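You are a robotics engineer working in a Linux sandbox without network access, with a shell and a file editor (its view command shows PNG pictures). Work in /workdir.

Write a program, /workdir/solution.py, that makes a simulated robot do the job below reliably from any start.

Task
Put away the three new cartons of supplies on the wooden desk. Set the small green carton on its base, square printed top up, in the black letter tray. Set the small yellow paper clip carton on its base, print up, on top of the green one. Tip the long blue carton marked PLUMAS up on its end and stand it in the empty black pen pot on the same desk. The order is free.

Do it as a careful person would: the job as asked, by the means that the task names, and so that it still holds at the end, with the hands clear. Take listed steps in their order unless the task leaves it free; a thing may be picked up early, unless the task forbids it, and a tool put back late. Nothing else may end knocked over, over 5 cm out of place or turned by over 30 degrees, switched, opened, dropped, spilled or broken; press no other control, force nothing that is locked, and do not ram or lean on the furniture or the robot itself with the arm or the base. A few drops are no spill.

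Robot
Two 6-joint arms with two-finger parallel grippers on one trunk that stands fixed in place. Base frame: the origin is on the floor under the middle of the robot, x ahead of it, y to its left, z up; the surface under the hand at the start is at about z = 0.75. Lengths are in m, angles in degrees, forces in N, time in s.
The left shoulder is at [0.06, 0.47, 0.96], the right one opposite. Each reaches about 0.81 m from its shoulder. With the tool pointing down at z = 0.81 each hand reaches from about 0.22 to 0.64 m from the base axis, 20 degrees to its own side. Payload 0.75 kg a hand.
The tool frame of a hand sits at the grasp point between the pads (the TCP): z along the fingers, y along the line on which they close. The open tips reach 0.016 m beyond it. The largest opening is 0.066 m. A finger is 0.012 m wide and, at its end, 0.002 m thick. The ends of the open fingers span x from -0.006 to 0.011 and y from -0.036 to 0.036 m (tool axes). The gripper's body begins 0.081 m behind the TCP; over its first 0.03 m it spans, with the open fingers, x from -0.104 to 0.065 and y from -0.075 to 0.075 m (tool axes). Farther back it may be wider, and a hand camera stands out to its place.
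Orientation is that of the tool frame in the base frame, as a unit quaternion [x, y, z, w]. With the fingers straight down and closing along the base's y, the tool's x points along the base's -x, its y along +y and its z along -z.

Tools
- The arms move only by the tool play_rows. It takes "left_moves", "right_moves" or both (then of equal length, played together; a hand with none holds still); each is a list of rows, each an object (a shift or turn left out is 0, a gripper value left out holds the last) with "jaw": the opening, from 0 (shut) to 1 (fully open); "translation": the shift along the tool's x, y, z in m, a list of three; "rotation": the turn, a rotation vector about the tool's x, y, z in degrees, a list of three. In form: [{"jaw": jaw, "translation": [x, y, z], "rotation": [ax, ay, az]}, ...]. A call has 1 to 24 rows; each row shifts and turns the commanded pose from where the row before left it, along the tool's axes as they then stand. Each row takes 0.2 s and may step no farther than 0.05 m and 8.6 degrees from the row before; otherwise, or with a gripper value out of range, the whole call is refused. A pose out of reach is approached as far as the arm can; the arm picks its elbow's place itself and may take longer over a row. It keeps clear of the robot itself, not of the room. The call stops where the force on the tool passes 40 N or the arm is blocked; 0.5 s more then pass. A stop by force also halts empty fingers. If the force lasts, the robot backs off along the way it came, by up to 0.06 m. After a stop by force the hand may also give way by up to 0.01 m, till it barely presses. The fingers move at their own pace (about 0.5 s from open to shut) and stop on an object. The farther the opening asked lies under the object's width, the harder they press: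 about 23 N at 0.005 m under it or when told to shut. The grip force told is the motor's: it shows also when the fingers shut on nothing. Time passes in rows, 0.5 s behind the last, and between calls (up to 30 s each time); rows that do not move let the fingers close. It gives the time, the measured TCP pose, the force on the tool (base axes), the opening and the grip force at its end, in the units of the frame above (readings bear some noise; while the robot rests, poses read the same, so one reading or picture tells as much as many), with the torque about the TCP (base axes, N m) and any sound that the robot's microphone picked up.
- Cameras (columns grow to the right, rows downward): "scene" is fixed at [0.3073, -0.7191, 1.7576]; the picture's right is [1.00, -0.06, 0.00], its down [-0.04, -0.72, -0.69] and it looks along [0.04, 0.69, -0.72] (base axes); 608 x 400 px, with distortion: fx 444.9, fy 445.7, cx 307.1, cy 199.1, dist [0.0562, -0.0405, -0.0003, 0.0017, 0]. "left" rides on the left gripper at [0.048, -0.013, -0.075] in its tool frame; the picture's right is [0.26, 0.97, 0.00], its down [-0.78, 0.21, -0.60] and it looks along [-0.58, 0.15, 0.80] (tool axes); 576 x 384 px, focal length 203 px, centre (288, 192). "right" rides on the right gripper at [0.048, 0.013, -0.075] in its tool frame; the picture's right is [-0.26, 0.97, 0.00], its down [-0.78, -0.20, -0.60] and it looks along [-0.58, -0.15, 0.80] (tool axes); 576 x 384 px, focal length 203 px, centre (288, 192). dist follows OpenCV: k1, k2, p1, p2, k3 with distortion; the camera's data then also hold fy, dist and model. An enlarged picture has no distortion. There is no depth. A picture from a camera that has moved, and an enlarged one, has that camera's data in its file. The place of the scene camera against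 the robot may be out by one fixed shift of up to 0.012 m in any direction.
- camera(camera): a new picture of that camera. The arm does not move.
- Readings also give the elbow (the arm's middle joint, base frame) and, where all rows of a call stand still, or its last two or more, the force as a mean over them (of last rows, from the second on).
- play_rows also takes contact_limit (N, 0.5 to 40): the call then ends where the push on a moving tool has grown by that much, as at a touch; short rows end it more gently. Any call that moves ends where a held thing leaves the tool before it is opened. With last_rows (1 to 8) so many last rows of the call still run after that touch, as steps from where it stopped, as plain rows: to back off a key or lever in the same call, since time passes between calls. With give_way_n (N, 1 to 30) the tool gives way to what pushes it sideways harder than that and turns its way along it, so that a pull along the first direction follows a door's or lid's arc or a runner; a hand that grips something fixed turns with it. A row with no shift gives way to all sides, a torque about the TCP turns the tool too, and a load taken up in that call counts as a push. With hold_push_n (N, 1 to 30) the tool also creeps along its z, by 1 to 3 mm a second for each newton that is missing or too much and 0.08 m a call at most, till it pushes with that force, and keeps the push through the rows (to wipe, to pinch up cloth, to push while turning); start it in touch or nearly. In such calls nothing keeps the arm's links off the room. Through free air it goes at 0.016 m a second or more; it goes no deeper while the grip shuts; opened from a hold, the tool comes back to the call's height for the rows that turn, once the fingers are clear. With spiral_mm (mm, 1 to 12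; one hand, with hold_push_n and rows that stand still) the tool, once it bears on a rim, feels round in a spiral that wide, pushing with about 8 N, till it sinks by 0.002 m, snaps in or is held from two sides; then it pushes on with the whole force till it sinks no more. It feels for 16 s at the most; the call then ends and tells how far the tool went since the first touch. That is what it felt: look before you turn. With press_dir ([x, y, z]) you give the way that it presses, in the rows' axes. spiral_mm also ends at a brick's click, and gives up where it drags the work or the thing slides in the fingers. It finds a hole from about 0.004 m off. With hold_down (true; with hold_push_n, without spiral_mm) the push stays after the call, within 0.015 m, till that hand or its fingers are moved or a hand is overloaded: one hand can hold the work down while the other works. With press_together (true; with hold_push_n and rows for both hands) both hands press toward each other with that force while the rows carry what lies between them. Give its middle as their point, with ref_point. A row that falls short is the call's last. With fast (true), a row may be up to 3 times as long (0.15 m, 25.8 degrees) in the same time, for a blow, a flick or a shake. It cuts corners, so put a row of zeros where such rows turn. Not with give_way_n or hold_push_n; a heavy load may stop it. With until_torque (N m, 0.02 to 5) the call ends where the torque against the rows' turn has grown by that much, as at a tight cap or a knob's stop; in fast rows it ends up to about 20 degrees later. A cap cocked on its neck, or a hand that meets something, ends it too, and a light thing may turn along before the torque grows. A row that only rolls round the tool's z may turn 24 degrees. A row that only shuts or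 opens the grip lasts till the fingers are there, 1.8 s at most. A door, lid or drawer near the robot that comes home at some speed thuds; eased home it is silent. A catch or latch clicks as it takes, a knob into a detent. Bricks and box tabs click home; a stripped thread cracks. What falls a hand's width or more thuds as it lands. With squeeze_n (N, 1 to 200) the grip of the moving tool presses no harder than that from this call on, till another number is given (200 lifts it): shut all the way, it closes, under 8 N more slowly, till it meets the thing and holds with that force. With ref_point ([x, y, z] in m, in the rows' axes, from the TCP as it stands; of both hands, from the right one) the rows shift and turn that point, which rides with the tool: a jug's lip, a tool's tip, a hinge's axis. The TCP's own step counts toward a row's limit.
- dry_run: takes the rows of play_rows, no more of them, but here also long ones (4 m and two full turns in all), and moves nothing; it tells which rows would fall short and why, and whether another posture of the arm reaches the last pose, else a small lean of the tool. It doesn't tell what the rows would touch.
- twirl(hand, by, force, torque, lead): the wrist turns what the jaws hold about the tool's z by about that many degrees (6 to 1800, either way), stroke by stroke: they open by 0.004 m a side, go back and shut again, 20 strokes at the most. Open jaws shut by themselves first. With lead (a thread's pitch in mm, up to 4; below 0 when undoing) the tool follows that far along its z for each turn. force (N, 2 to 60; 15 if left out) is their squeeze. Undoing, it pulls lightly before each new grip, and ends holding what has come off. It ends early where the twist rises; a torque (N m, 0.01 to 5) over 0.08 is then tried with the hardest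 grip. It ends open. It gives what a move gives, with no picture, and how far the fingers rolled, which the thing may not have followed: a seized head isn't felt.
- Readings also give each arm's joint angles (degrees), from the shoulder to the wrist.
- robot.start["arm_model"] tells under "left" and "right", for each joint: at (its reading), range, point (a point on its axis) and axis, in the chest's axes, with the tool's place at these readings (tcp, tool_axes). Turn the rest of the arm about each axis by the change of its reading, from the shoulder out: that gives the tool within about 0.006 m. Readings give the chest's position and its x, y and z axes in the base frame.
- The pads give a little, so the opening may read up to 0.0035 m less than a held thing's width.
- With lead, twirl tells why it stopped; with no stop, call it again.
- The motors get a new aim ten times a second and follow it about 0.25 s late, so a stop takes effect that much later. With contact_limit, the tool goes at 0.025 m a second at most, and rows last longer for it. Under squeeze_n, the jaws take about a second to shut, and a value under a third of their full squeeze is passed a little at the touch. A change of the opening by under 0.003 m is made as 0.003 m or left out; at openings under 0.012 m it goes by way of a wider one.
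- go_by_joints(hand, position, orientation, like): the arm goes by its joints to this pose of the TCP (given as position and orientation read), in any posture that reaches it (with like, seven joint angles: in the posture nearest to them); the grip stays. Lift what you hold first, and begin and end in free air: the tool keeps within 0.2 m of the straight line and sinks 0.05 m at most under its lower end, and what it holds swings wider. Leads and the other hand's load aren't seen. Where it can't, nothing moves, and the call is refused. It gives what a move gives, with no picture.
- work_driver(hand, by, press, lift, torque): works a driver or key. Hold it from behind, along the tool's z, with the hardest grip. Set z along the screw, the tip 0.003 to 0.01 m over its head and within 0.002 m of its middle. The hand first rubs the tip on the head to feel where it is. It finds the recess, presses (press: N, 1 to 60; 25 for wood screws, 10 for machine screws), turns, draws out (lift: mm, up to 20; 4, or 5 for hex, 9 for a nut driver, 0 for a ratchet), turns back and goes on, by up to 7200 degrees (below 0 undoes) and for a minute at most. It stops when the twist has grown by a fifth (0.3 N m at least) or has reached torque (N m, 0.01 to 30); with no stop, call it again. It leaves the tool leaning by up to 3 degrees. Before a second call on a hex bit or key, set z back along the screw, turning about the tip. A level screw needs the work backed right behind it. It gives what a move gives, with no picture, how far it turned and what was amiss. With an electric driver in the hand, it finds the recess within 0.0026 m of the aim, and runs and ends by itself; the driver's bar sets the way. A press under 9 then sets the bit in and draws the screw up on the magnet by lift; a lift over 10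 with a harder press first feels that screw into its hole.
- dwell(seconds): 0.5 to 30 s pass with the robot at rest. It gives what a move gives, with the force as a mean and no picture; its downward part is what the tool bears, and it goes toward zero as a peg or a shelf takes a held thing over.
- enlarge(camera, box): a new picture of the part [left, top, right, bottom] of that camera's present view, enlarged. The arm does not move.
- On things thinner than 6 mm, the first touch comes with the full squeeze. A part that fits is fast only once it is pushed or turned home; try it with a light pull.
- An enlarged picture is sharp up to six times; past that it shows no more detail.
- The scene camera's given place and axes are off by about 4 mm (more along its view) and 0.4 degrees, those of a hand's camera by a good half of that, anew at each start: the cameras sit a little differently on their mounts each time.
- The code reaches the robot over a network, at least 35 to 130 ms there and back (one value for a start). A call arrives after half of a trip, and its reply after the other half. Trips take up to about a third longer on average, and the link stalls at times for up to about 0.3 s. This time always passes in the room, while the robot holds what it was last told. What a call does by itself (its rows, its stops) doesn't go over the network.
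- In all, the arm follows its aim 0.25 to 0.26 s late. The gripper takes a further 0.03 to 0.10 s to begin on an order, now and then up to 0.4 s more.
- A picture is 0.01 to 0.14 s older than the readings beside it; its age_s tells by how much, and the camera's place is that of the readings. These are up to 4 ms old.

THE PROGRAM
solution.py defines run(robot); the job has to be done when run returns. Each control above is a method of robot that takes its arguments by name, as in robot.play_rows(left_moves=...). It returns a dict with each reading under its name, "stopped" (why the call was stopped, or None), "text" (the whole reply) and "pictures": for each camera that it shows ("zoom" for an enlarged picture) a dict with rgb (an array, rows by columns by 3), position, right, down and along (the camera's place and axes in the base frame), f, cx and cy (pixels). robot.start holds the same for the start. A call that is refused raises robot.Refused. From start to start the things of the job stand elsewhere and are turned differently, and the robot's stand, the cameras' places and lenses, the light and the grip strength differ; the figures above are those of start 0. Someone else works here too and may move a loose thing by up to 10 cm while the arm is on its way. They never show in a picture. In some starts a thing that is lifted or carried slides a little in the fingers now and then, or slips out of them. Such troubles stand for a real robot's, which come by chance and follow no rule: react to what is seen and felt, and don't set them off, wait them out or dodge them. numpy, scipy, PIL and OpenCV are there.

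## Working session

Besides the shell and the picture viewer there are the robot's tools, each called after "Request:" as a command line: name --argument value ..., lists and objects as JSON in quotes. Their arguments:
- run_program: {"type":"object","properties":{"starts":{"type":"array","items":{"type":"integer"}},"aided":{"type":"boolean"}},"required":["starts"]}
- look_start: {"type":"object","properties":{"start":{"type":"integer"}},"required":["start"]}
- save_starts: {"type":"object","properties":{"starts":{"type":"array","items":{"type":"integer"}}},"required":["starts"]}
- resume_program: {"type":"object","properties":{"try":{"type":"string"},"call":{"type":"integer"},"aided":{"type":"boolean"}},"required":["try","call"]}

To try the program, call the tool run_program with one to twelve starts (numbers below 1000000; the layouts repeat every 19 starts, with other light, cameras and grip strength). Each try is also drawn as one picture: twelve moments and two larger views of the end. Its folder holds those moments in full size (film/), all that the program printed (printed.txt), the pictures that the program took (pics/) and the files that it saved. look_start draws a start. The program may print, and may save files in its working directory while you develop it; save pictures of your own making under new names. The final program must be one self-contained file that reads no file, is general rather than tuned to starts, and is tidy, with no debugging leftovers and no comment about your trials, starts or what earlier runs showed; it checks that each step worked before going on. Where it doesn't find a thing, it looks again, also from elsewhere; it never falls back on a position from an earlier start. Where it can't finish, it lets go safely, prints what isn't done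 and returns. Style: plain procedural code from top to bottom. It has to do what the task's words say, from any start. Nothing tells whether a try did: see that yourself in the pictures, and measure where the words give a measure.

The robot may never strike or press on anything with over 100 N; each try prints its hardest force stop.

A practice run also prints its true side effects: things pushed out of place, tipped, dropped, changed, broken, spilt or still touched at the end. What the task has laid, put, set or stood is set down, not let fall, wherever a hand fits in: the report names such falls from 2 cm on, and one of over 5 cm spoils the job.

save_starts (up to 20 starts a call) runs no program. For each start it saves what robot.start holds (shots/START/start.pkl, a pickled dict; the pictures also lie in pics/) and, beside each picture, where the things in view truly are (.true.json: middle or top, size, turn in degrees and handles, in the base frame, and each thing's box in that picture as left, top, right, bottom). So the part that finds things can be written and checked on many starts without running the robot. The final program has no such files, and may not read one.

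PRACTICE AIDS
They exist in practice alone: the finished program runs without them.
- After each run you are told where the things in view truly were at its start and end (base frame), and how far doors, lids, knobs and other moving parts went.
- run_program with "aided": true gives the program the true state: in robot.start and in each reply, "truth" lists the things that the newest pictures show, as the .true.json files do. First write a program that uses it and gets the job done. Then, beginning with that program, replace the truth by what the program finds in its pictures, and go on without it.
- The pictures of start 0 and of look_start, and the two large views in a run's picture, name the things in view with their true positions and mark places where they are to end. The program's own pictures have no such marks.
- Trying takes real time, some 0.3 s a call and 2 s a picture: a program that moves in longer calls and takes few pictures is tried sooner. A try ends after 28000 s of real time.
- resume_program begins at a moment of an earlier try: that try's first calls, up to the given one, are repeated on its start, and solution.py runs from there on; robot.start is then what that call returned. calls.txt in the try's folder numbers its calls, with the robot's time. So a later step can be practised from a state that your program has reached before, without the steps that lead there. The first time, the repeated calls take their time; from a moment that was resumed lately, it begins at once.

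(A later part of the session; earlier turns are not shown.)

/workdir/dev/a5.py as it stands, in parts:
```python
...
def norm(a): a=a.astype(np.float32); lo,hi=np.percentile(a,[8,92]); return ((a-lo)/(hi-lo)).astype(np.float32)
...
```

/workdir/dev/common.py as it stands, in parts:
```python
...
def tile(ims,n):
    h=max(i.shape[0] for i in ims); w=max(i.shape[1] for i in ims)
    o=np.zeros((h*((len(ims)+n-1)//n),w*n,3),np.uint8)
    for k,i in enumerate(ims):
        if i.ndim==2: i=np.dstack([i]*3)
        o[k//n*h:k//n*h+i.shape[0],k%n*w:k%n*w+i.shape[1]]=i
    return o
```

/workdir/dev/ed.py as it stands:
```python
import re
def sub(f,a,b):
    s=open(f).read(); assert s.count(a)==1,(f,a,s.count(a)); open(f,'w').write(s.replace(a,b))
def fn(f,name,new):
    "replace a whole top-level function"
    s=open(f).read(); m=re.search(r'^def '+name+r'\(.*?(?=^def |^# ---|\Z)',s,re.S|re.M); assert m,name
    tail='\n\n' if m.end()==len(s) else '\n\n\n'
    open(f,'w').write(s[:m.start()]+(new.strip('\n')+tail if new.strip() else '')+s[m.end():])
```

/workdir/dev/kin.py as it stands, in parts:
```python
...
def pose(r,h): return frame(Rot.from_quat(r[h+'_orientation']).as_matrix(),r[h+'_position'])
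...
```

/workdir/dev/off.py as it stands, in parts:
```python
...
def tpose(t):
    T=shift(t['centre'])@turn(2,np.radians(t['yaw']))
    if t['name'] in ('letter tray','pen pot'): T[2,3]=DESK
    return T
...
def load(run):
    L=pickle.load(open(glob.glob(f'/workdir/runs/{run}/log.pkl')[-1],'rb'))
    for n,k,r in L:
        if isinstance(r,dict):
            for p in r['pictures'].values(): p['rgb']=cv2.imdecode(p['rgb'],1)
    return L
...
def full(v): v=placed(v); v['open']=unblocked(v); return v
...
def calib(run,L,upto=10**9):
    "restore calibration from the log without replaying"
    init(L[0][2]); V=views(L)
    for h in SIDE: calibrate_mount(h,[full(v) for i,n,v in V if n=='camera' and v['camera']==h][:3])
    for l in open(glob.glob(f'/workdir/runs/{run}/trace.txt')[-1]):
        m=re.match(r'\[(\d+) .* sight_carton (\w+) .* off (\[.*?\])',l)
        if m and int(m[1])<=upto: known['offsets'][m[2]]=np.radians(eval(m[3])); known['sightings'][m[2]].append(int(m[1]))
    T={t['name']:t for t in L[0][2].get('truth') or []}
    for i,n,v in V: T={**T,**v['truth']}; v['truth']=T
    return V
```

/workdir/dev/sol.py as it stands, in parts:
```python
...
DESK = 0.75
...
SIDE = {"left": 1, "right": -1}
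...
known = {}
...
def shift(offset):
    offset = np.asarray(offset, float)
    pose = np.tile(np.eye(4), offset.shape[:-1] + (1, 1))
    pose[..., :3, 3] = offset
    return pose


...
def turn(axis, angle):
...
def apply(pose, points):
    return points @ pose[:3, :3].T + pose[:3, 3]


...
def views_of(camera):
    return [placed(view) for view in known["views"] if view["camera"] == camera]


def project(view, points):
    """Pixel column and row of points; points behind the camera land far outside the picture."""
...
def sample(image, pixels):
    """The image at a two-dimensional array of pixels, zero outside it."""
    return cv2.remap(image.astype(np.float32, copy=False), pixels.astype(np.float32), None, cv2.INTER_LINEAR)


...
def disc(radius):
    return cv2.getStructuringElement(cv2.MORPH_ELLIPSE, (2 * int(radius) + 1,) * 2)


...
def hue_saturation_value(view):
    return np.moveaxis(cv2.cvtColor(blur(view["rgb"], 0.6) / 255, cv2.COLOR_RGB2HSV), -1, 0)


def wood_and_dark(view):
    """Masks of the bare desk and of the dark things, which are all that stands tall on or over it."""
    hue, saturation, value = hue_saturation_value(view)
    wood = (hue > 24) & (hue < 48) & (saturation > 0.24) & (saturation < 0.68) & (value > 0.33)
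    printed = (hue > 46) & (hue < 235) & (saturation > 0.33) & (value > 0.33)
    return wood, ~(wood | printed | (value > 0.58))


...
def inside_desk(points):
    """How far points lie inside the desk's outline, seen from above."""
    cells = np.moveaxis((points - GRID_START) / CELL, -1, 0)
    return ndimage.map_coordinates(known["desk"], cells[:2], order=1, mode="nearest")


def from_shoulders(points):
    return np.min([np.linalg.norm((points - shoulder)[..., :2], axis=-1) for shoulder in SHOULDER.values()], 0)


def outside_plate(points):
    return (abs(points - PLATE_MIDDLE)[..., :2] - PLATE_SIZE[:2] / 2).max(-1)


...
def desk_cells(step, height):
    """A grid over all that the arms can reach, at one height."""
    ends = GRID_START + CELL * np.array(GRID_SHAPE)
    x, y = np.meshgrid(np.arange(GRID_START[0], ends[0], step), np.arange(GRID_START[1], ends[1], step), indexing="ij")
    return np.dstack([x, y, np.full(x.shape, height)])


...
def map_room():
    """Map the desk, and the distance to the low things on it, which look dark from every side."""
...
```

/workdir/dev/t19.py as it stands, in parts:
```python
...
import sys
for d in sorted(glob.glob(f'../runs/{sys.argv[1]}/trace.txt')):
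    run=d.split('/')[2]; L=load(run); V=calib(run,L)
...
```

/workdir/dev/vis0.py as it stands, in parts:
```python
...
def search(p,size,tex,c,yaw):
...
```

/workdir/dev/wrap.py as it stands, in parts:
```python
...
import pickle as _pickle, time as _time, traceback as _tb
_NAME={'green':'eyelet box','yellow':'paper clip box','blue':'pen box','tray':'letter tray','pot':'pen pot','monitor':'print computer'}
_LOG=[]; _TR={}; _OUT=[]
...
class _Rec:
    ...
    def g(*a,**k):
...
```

View /workdir/m.png

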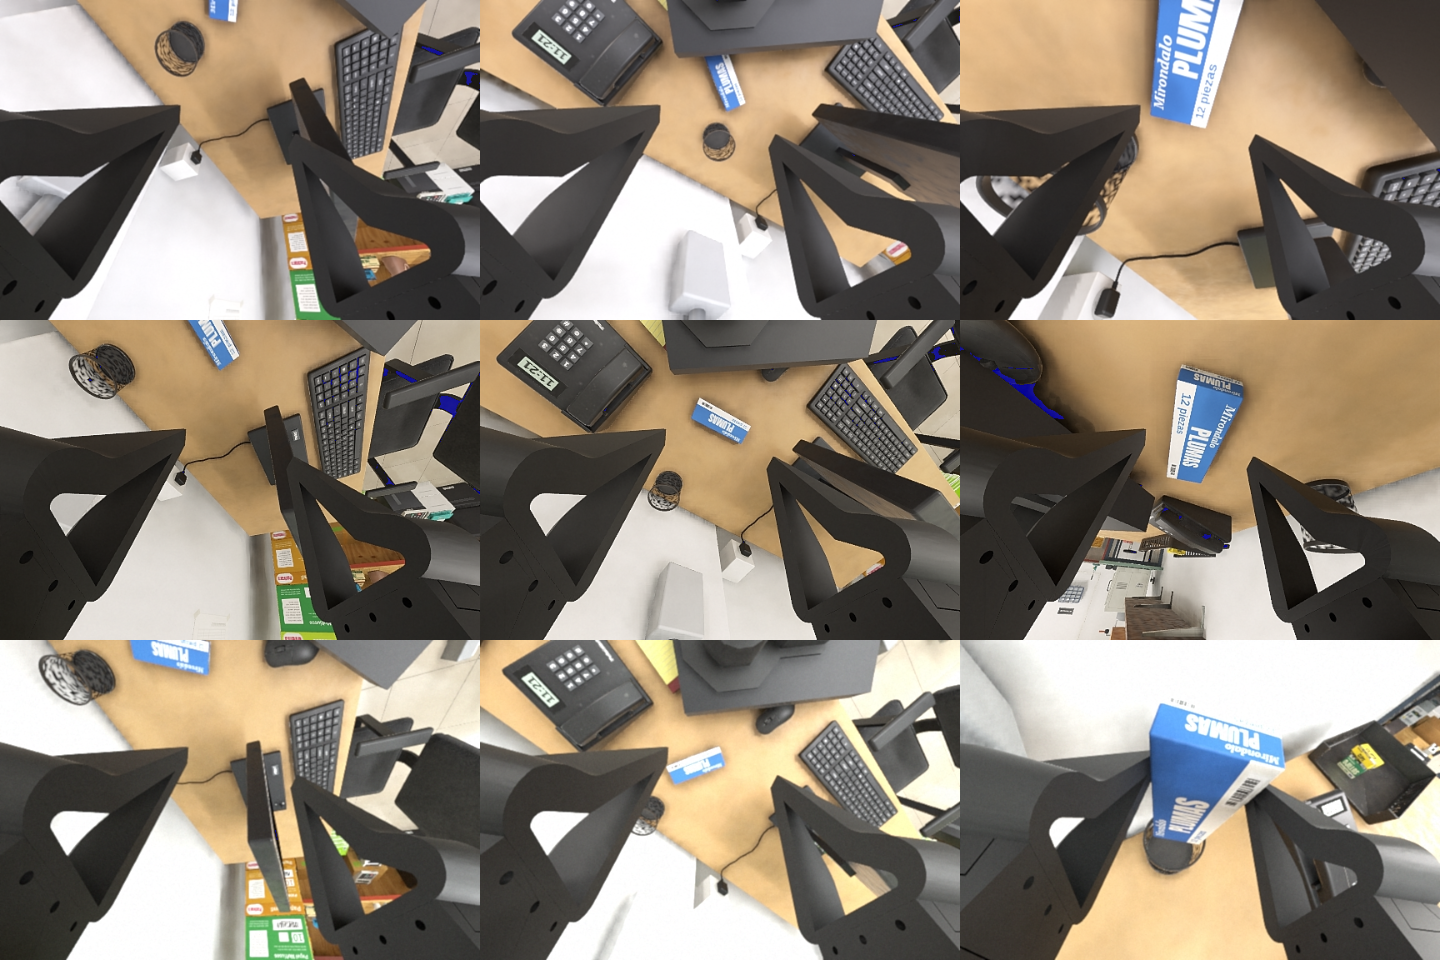

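```bash
cd /workdir/dev && cat > t20.py <<'E'
from off import *
import sys
MON=np.array([.03,.45,.27]); MID=np.array([0,0,.227])
PEN=float(sys.argv[2]); CAL=int(sys.argv[3])
def layers(v):
    dark=cv2.morphologyEx(np.uint8(wood_and_dark(v)[1]),cv2.MORPH_OPEN,disc(1))
    black=cv2.morphologyEx(np.uint8(hue_saturation_value(v)[2]<.1),cv2.MORPH_OPEN,disc(3))
    out=cv2.distanceTransform((1-dark)*v['open'],cv2.DIST_L2,3)/v['f']
    return np.dstack([dark+black,v['open'],out]).astype(np.float32)
outs=np.repeat([(0,1,0),(0,-1,0),(0,0,1),(0,0,-1)],9,axis=0); al=np.cross(outs,[1,0,0])
E=(outs/2+np.tile(np.linspace(-.45,.45,9),4)[:,None]*al)*MON+MID
def score(v,P,w):
    pts,o,a=(x@P[:,:3,:3].swapaxes(1,2) for x in (E,outs,al)); pts+=P[:,None,:3,3]; n=P[:,None,:3,0]
    sight=pts-v['eye'][:3,3]
    ac=np.cross(a,sight); ac*=np.sign((ac*o).sum(2,keepdims=True))/np.linalg.norm(ac,axis=2,keepdims=True)
    edge=pts+n*np.sign((ac*n).sum(2,keepdims=True))*MON[0]/2; s=0
    for off in (w/3,w):
        i,u=sample(v['L'],project(v,pts-off*o)),sample(v['L'],project(v,edge+off*ac))
        s+=((i-u)[...,0]*i[...,1]*u[...,1]-PEN*np.minimum(i[...,2]*np.linalg.norm(sight,axis=2)/w,1)).mean(1)/2
    return s
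def fit(vs,pose):
    for span,step,turns in ((.045,.015,np.arange(-12,13,4)),(.016,.004,np.arange(-4.5,5,1.5))):
        st=np.arange(-round(span/step),round(span/step)+1)*step
        x,y,an=(g.ravel() for g in np.meshgrid(st,st,np.radians(turns))); P=shift(np.c_[x,y,0*x])@pose@turn(2,an)
        s=sum(score(v,P,max(3*step,.025)) for v in vs); pose=P[s.argmax()]
    return pose,s.max()
for d in sorted(glob.glob(f'../runs/{sys.argv[1]}/trace.txt')):
    run=d.split('/')[2]; L=load(run); V=calib(run,L); t=V[-1][2]['truth'].get('print computer')
    if not CAL:
        known['sightings']={h:[] for h in SIDE}
        for h in SIDE: known['offsets'][h]=np.zeros(6)
    first=int(re.search(r'^\[(\d+) .*plan_move',open(d).read(),re.M)[1])
    known['views']+=[full(v) for i,n,v in V if n=='camera' and i<=first]; map_room(); vs=views_of('left'); t0=time.time()
    for v in vs: v['L']=layers(v)
    c=desk_cells(.025,DESK); ok=(outside_plate(c)>0)&(from_shoulders(c)<.9)&(inside_desk(c)>-.25)
    seen=np.array([sample(v['L'],project(v,c+MID)) for v in vs]); ok&=(seen[...,2].max(0)<.15)&(ndimage.maximum_filter((seen[...,0]*seen[...,1]).max(0),5)>0)
    P=shift(c[ok])@turn(2,np.radians(np.arange(0,180,10)))[:,None]
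    s=np.array([sum(score(v,p,.06) for v in vs) for p in P]).ravel(); P=P.reshape(-1,4,4)
    p,sc=fit(vs,P[s.argmax()]); far=np.linalg.norm((P-p)[:,:2,3],axis=1)>.25; sc2=fit(vs,P[far][s[far].argmax()])[1]
    e=str(p[:2,3].round(2)) if t is None else f"{(np.linalg.inv(tpose(t))@p)[:2,3].round(3)*1000} {(np.degrees(np.arctan2(p[1,0],p[0,0]))-t['yaw'])%180-90:.0f}"
    print(run,len(vs),ok.sum(),e,f'{sc:.2f} other {sc2:.2f} {time.time()-t0:.1f}s')
E
python3 t20.py '01*' 2 1; python3 t20.py '01*' 2 0
```

```text
010_start19 4 968 [-12. -32.] 2 2.38 other 0.54 0.8s
010_start20 4 1075 [  9. -11.] -2 1.91 other 0.74 0.9s
010_start22 5 1331 [ -5. -30.] -0 2.43 other 1.15 1.3s
010_start24 4 891 [ -4. -20.] -2 1.82 other 0.44 0.7s
010_start25 4 1025 [0.46 1.02] 1.82 other 0.58 0.9s
010_start26 4 974 [0.42 1.  ] 1.46 other 0.74 0.8s
010_start27 2 85 [0.21 0.65] -0.02 other 0.10 0.1s
010_start28 5 1045 [0.47 1.  ] 1.81 other 0.79 1.1s
010_start29 4 1098 [ -1. -11.] -0 2.53 other 1.02 0.9s
010_start30 4 984 [  2. -21.] -2 1.88 other 0.38 0.8s
011_start22 5 1370 [-17. -28.] -0 2.56 other 0.83 1.3s
011_start23 4 1097 [0.59 1.  ] 1.81 other 0.39 0.8s
011_start27 11 1535 [1575.  129.] 15 1.33 other 0.89 3.0s
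011_start30 4 989 [  6. -21.] -2 2.06 other 0.44 0.8s
011_start31 11 1307 [1484.  108.] 16 1.17 other -0.31 2.6s
011_start36 11 1548 [1483.   80.] 22 1.05 other 0.46 3.1s
010_start19 4 970 [18. -4.] -2 2.28 other 0.72 0.8s
010_start20 4 1075 [-4. -8.] -1 1.84 other 0.79 0.8s
010_start22 5 1353 [-5.  2.] -2 2.41 other 0.92 1.2s
010_start24 4 844 [ 12. -18.] -4 1.75 other 0.36 0.7s
010_start25 4 882 [0.52 0.99] 1.83 other 0.66 0.7s
010_start26 4 912 [0.45 1.02] 1.36 other 0.73 0.7s
010_start27 2 105 [0.39 0.38] 0.10 other 0.03 0.1s
010_start28 5 1006 [0.46 0.99] 1.69 other 0.81 0.9s
010_start29 4 1065 [-15. -34.] 1 2.45 other 0.97 0.8s
010_start30 4 980 [ -8. -17.] -0 1.77 other 0.35 0.7s
011_start22 5 1353 [-5.  2.] -2 2.55 other 1.00 1.3s
011_start23 4 942 [0.49 0.92] 1.15 other 0.47 0.7s
011_start27 11 1458 [1556.  122.] 15 1.36 other 0.80 2.9s
011_start30 4 1037 [-11. -12.] 2 1.88 other 0.37 0.8s
011_start31 11 1473 [1454.   65.] 14 1.29 other -0.14 2.9s
011_start36 11 1373 [1403.   13.] 18 1.12 other -0.00 2.6s
```

```bash
cd /workdir/dev && sed -i 's/&(inside_desk(c)>-.25)/\&(inside_desk(c)>-.25)\&(c[...,1]>.47)/' t20.py; python3 t20.py '011*' 2 1; python3 t20.py '011*' 2 0;python3 t20.py '011*' 1 1; python3 t20.py '011*' 1 0
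```

```text
011_start22 5 861 [-17. -28.] -0 2.56 other 0.83 0.8s
011_start23 4 670 [0.59 1.  ] 1.81 other 0.39 0.5s
011_start27 11 475 [ 26. -14.] -0 0.89 other 0.33 1.0s
011_start30 4 654 [  6. -21.] -2 2.06 other 0.44 0.5s
011_start31 11 353 [ 24. -47.] 10 0.41 other 0.23 0.9s
011_start36 11 527 [ 34. -46.] 12 0.46 other 0.24 1.2s
011_start22 5 815 [-5.  2.] -2 2.55 other 1.00 0.8s
011_start23 4 551 [0.49 0.92] 1.15 other 0.47 0.5s
011_start27 11 476 [ 23. -16.] 1 0.80 other 0.45 1.1s
011_start30 4 637 [-11. -12.] 2 1.88 other 0.37 0.5s
011_start31 11 359 [ 52. -49.] 14 0.37 other 0.21 0.9s
011_start36 11 473 [61.  5.] 1 0.45 other 0.25 1.2s
011_start22 5 861 [-17. -28.] -0 2.56 other 0.92 0.9s
011_start23 4 670 [0.59 1.  ] 1.81 other 0.44 0.6s
011_start27 11 475 [ 26. -14.] -0 0.90 other 0.47 1.2s
011_start30 4 654 [  6. -21.] -2 2.06 other 0.55 0.6s
011_start31 11 353 [ 24. -47.] 10 0.41 other 0.24 0.9s
011_start36 11 527 [ 34. -46.] 12 0.47 other 0.26 1.2s
011_start22 5 815 [-5.  2.] -2 2.55 other 1.15 0.8s
011_start23 4 551 [0.51 0.92] 1.21 other 0.54 0.5s
011_start27 11 476 [ 23. -16.] 1 0.81 other 0.54 1.1s
011_start30 4 637 [-11. -12.] 2 1.88 other 0.49 0.6s
011_start31 11 359 [ 54. -52.] 16 0.36 other 0.31 0.9s
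011_start36 11 473 [61.  5.] 1 0.45 other 0.30 1.1s
```

```bash
cd /workdir/dev && python3 - <<'E'
from ed import *
sub('t20.py',"    print(run,len(vs)","""    ne=lambda T,a:min((apply(T,np.array(a)*[s,s,1]) for s in(1,-1)),key=lambda x:x[1])
    if t: e+=' near '+str(((ne(p,[0,.225,0])-ne(tpose(t)@shift([0,-.015,0]),[.225,0,0]))[:2]*1000).round())
    print(run,len(vs)""")
sub('t20.py',"p,sc=fit(vs,P[s.argmax()])","p,sc=fit(vs,fit(vs,P[s.argmax()])[0])")
E
python3 t20.py '01*' 2 1; python3 t20.py '011*' 2 0
```

```text
010_start19 4 671 [-12. -32.] 2 near [-10.  13.] 2.38 other 0.54 0.6s
010_start20 4 655 [  5. -11.] -2 near [-2. -4.] 1.99 other 0.74 0.6s
010_start22 5 830 [ -8. -28.] 1 near [-8.  9.] 2.46 other 1.15 0.9s
010_start24 4 598 [ -4. -20.] -2 near [-11.   3.] 1.82 other 0.44 0.5s
010_start25 4 598 [0.46 1.02] 1.82 other 0.58 0.5s
010_start26 4 575 [0.42 1.  ] 1.46 other 0.74 0.5s
011_start22 5 815 [-5.  2.] -2 near [9. 5.] 2.55 other 1.00 0.9s
011_start23 4 551 [0.52 0.92] 1.14 other 0.48 0.5s
011_start27 11 476 [ 22. -17.] 1 near [ 16. -16.] 0.80 other 0.45 1.2s
011_start30 4 637 [ -7. -13.] 0 near [4. 7.] 1.90 other 0.37 0.6s
011_start31 11 359 [ 41. -48.] 13 near [39. -8.] 0.36 other 0.21 1.0s
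011_start36 11 473 [63. 21.] -4 near [ 62. -23.] 0.47 other 0.25 1.2sTraceback (most recent call last):
  File "/workdir/dev/t20.py", line 39, in <module>
    p,sc=fit(vs,fit(vs,P[s.argmax()])[0]); far=np.linalg.norm((P-p)[:,:2,3],axis=1)>.25; sc2=fit(vs,P[far][s[far].argmax()])[1]
                                                                                                           ~~~~~~~~~~~~~^^
ValueError: attempt to get argmax of an empty sequence
```

```bash
cd /workdir/dev && python3 t20.py '011*' 2 1
```

```text
011_start22 5 861 [ -2. -31.] 0 near [-16.   3.] 2.56 other 0.84 0.9s
011_start23 4 670 [0.59 1.  ] 1.83 other 0.39 0.6s
011_start27 11 475 [ 26. -14.] -0 near [ 15. -21.] 0.89 other 0.33 1.2s
011_start30 4 654 [  3. -21.] -2 near [-12.  -3.] 2.07 other 0.44 0.6s
011_start31 11 353 [ 24. -66.] 14 near [16. -8.] 0.36 other 0.23 0.9s
011_start36 11 527 [ 40. -71.] 18 near [32. -6.] 0.52 other 0.25 1.3s
```

```bash
cd /workdir/dev && grep -E '^\[(5[3-6]|149|15[0-2]|17[2-5]) ' ../runs/011_start22/trace.txt | cut -c1-140; python3 - <<'E'
from off import *
L=load('011_start22')
for i in (56,152,175):
    print(len(list(L[i][1].values())[0]),L[i-2][2]['left_position'],L[i-2][2]['right_position'],L[i][2]['left_position'],L[i][2]['right_position'],L[i][2]['left_width'],L[i][2]['right_width'],[l for l in L[i][2]['text'].split('\n') if 'sound' in l or 'thud' in l])
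E
cat ../runs/011_start22/*.txt | grep -i -E 'fall|fell|drop|slip' | head; ls ../runs/011_start22
```

```text
[53 91s] sight_carton right green moved 0.6 lk 0.98 tilt 0.3 z 0.7698 err [4.0, 6.0, -0.0] yaw 0.4 
[55 92s] sight_load slid 2.9 lk 0.98 w 58.7 F 13.3 pad [-0.4, -0.6, -9.3] tilt 2.2 err [3.0, 7.0, -0.0] yaw 0.5 
[56 92s] STOP play_rows stopped in row 8 (right hand): the held thing left the tool; the commanded pose is now the measured one
[56 95s] glide TROUBLE the right arm was stopped: stopped in row 8 (right hand): the held thing left the tool; the commanded pose is now the
[149 242s] sight_carton left blue moved 0.4 lk 0.97 tilt 0.3 z 0.7626 err [-4.0, 4.0, 1.0] yaw 0.4 
[151 244s] sight_load slid 1.4 lk 0.95 w 53.3 F 19.0 pad [-40.5, -0.2, -1.2] tilt 0.5 err [-5.0, 4.0, 0.0] yaw 0.6 
[152 244s] STOP play_rows stopped in row 10 (left hand): the held thing left the tool; the commanded pose is now the measured one
[152 247s] glide TROUBLE the left arm was stopped: stopped in row 10 (left hand): the held thing left the tool; the commanded pose is now th
[172 273s] sight_carton left blue moved 0.6 lk 0.96 tilt 0.2 z 0.7626 err [-5.0, 4.0, 1.0] yaw 0.9 
[174 275s] sight_load slid 1.3 lk 0.95 w 53.3 F 18.2 pad [-41.4, -0.2, -1.3] tilt 0.7 err [-4.0, 4.0, 0.0] yaw 0.2 
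[175 275s] STOP play_rows stopped in row 7 (left hand): the held thing left the tool; the commanded pose is now the measured one
[175 278s] glide TROUBLE the left arm was stopped: stopped in row 7 (left hand): the held thing left the tool; the commanded pose is now the
10 [0.2148, 0.314, 1.1591] [0.2372, -0.2612, 0.7673] [0.2148, 0.314, 1.1591] [0.2335, -0.2676, 0.8749] 0.0659 0.0367 []
10 [0.5185, 0.395, 0.7721] [0.2772, -0.4582, 1.1561] [0.5012, 0.3976, 0.899] [0.2772, -0.4582, 1.1562] 0.0032 0.0659 []
10 [0.4792, 0.3949, 0.7718] [0.2766, -0.4578, 1.1532] [0.4673, 0.3955, 0.8459] [0.2766, -0.4578, 1.1532] 0.0 0.0659 []
calls.txt
film
film.png
log.pkl
pics
printed.txt
solution.py
trace.txt
```

```bash
cd /workdir/dev && grep -E 'sight_load' ../runs/011_start22/trace.txt | tail -6| cut -c1-140; grep -h 'sight_load' ../runs/011_start{23,27,30,36}/trace.txt | awk '$5>3' | cut -c1-120
```

```text
[174 275s] sight_load slid 1.3 lk 0.95 w 53.3 F 18.2 pad [-41.4, -0.2, -1.3] tilt 0.7 err [-4.0, 4.0, 0.0] yaw 0.2 
[197 305s] sight_load slid 1.4 lk 0.96 w 53.3 F 18.3 pad [-42.5, -0.2, -1.8] tilt 0.7 err [-5.0, 4.0, 0.0] yaw 0.3 
[199 308s] sight_load slid 0.5 lk 0.96 w 53.3 F 18.4 pad [-42.6, -0.2, -1.7] tilt 0.6 err [-5.0, 4.0, 1.0] yaw 0.9 
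[207 336s] sight_load slid 6.0 lk 0.96 w 53.3 F 18.7 pad [-41.6, -0.2, -1.0] tilt 2.3 err [-4.0, 6.0, 3.0] yaw -8.0 
[209 337s] sight_load slid 0.1 lk 0.96 w 53.3 F 18.1 pad [-41.6, -0.2, -1.0] tilt 0.2 err [-3.0, 6.0, 3.0] yaw -21.6 
[211 339s] sight_load slid 0.1 lk 0.96 w 53.3 F 18.2 pad [-41.6, -0.2, -1.0] tilt 0.2 err [-3.0, 6.0, 2.0] yaw 170.3 
[45 70s] sight_load slid 3.4 lk 0.98 w 58.8 F 10.6 pad [-1.8, -0.3, -5.5] tilt 1.5 err [-5.0, 17.0, 2.0] yaw 1.9 
[108 178s] sight_load slid 3.6 lk 0.97 w 53.3 F 18.8 pad [-41.8, 0.2, -1.3] tilt 1.8 err [14.0, 13.0, -1.0] yaw 1.5 
[83 134s] sight_load slid 3.7 lk 0.98 w 58.9 F 10.8 pad [0.4, 0.1, -7.2] tilt 1.9 err [-1.0, -1.0, 1.0] yaw 0.9 
[130 211s] sight_load slid 4.5 lk 0.94 w 47.3 F 12.3 pad [0.7, 0.2, 2.2] tilt 0.6 err [-1.0, 2.0, 3.0] yaw 0.2 
[159 261s] sight_load slid 6.3 lk 0.9 w 53.5 F 18.2 pad [45.5, 0.3, -0.5] tilt 1.6 err [-5.0, 2.0, 1.0] yaw 5.5 
[72 103s] sight_load slid 10.0 lk 0.98 w 58.8 F 10.5 pad [-1.3, 0.0, -1.4] tilt 3.4 err [-1.0, -3.0, 2.0] yaw 1.0 
[96 140s] sight_load slid 3.4 lk 0.96 w 47.4 F 12.8 pad [0.8, 0.3, -4.0] tilt 0.6 err [0.0, -2.0, -0.0] yaw -0.2 
[102 152s] sight_load slid 14.5 lk 0.97 w 47.4 F 11.9 pad [0.5, 0.2, 6.2] tilt 3.3 err [0.0, -4.0, 2.0] yaw -0.9 
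[106 156s] sight_load slid 3.1 lk 0.97 w 47.4 F 12.4 pad [0.6, 0.2, 8.6] tilt 1.0 err [-0.0, -4.0, 2.0] yaw -0.8 
[133 202s] sight_load slid 3.4 lk 0.97 w 53.6 F 18.6 pad [-41.3, 0.2, -0.3] tilt 1.2 err [-6.0, -2.0, 0.0] yaw 0.0 
```

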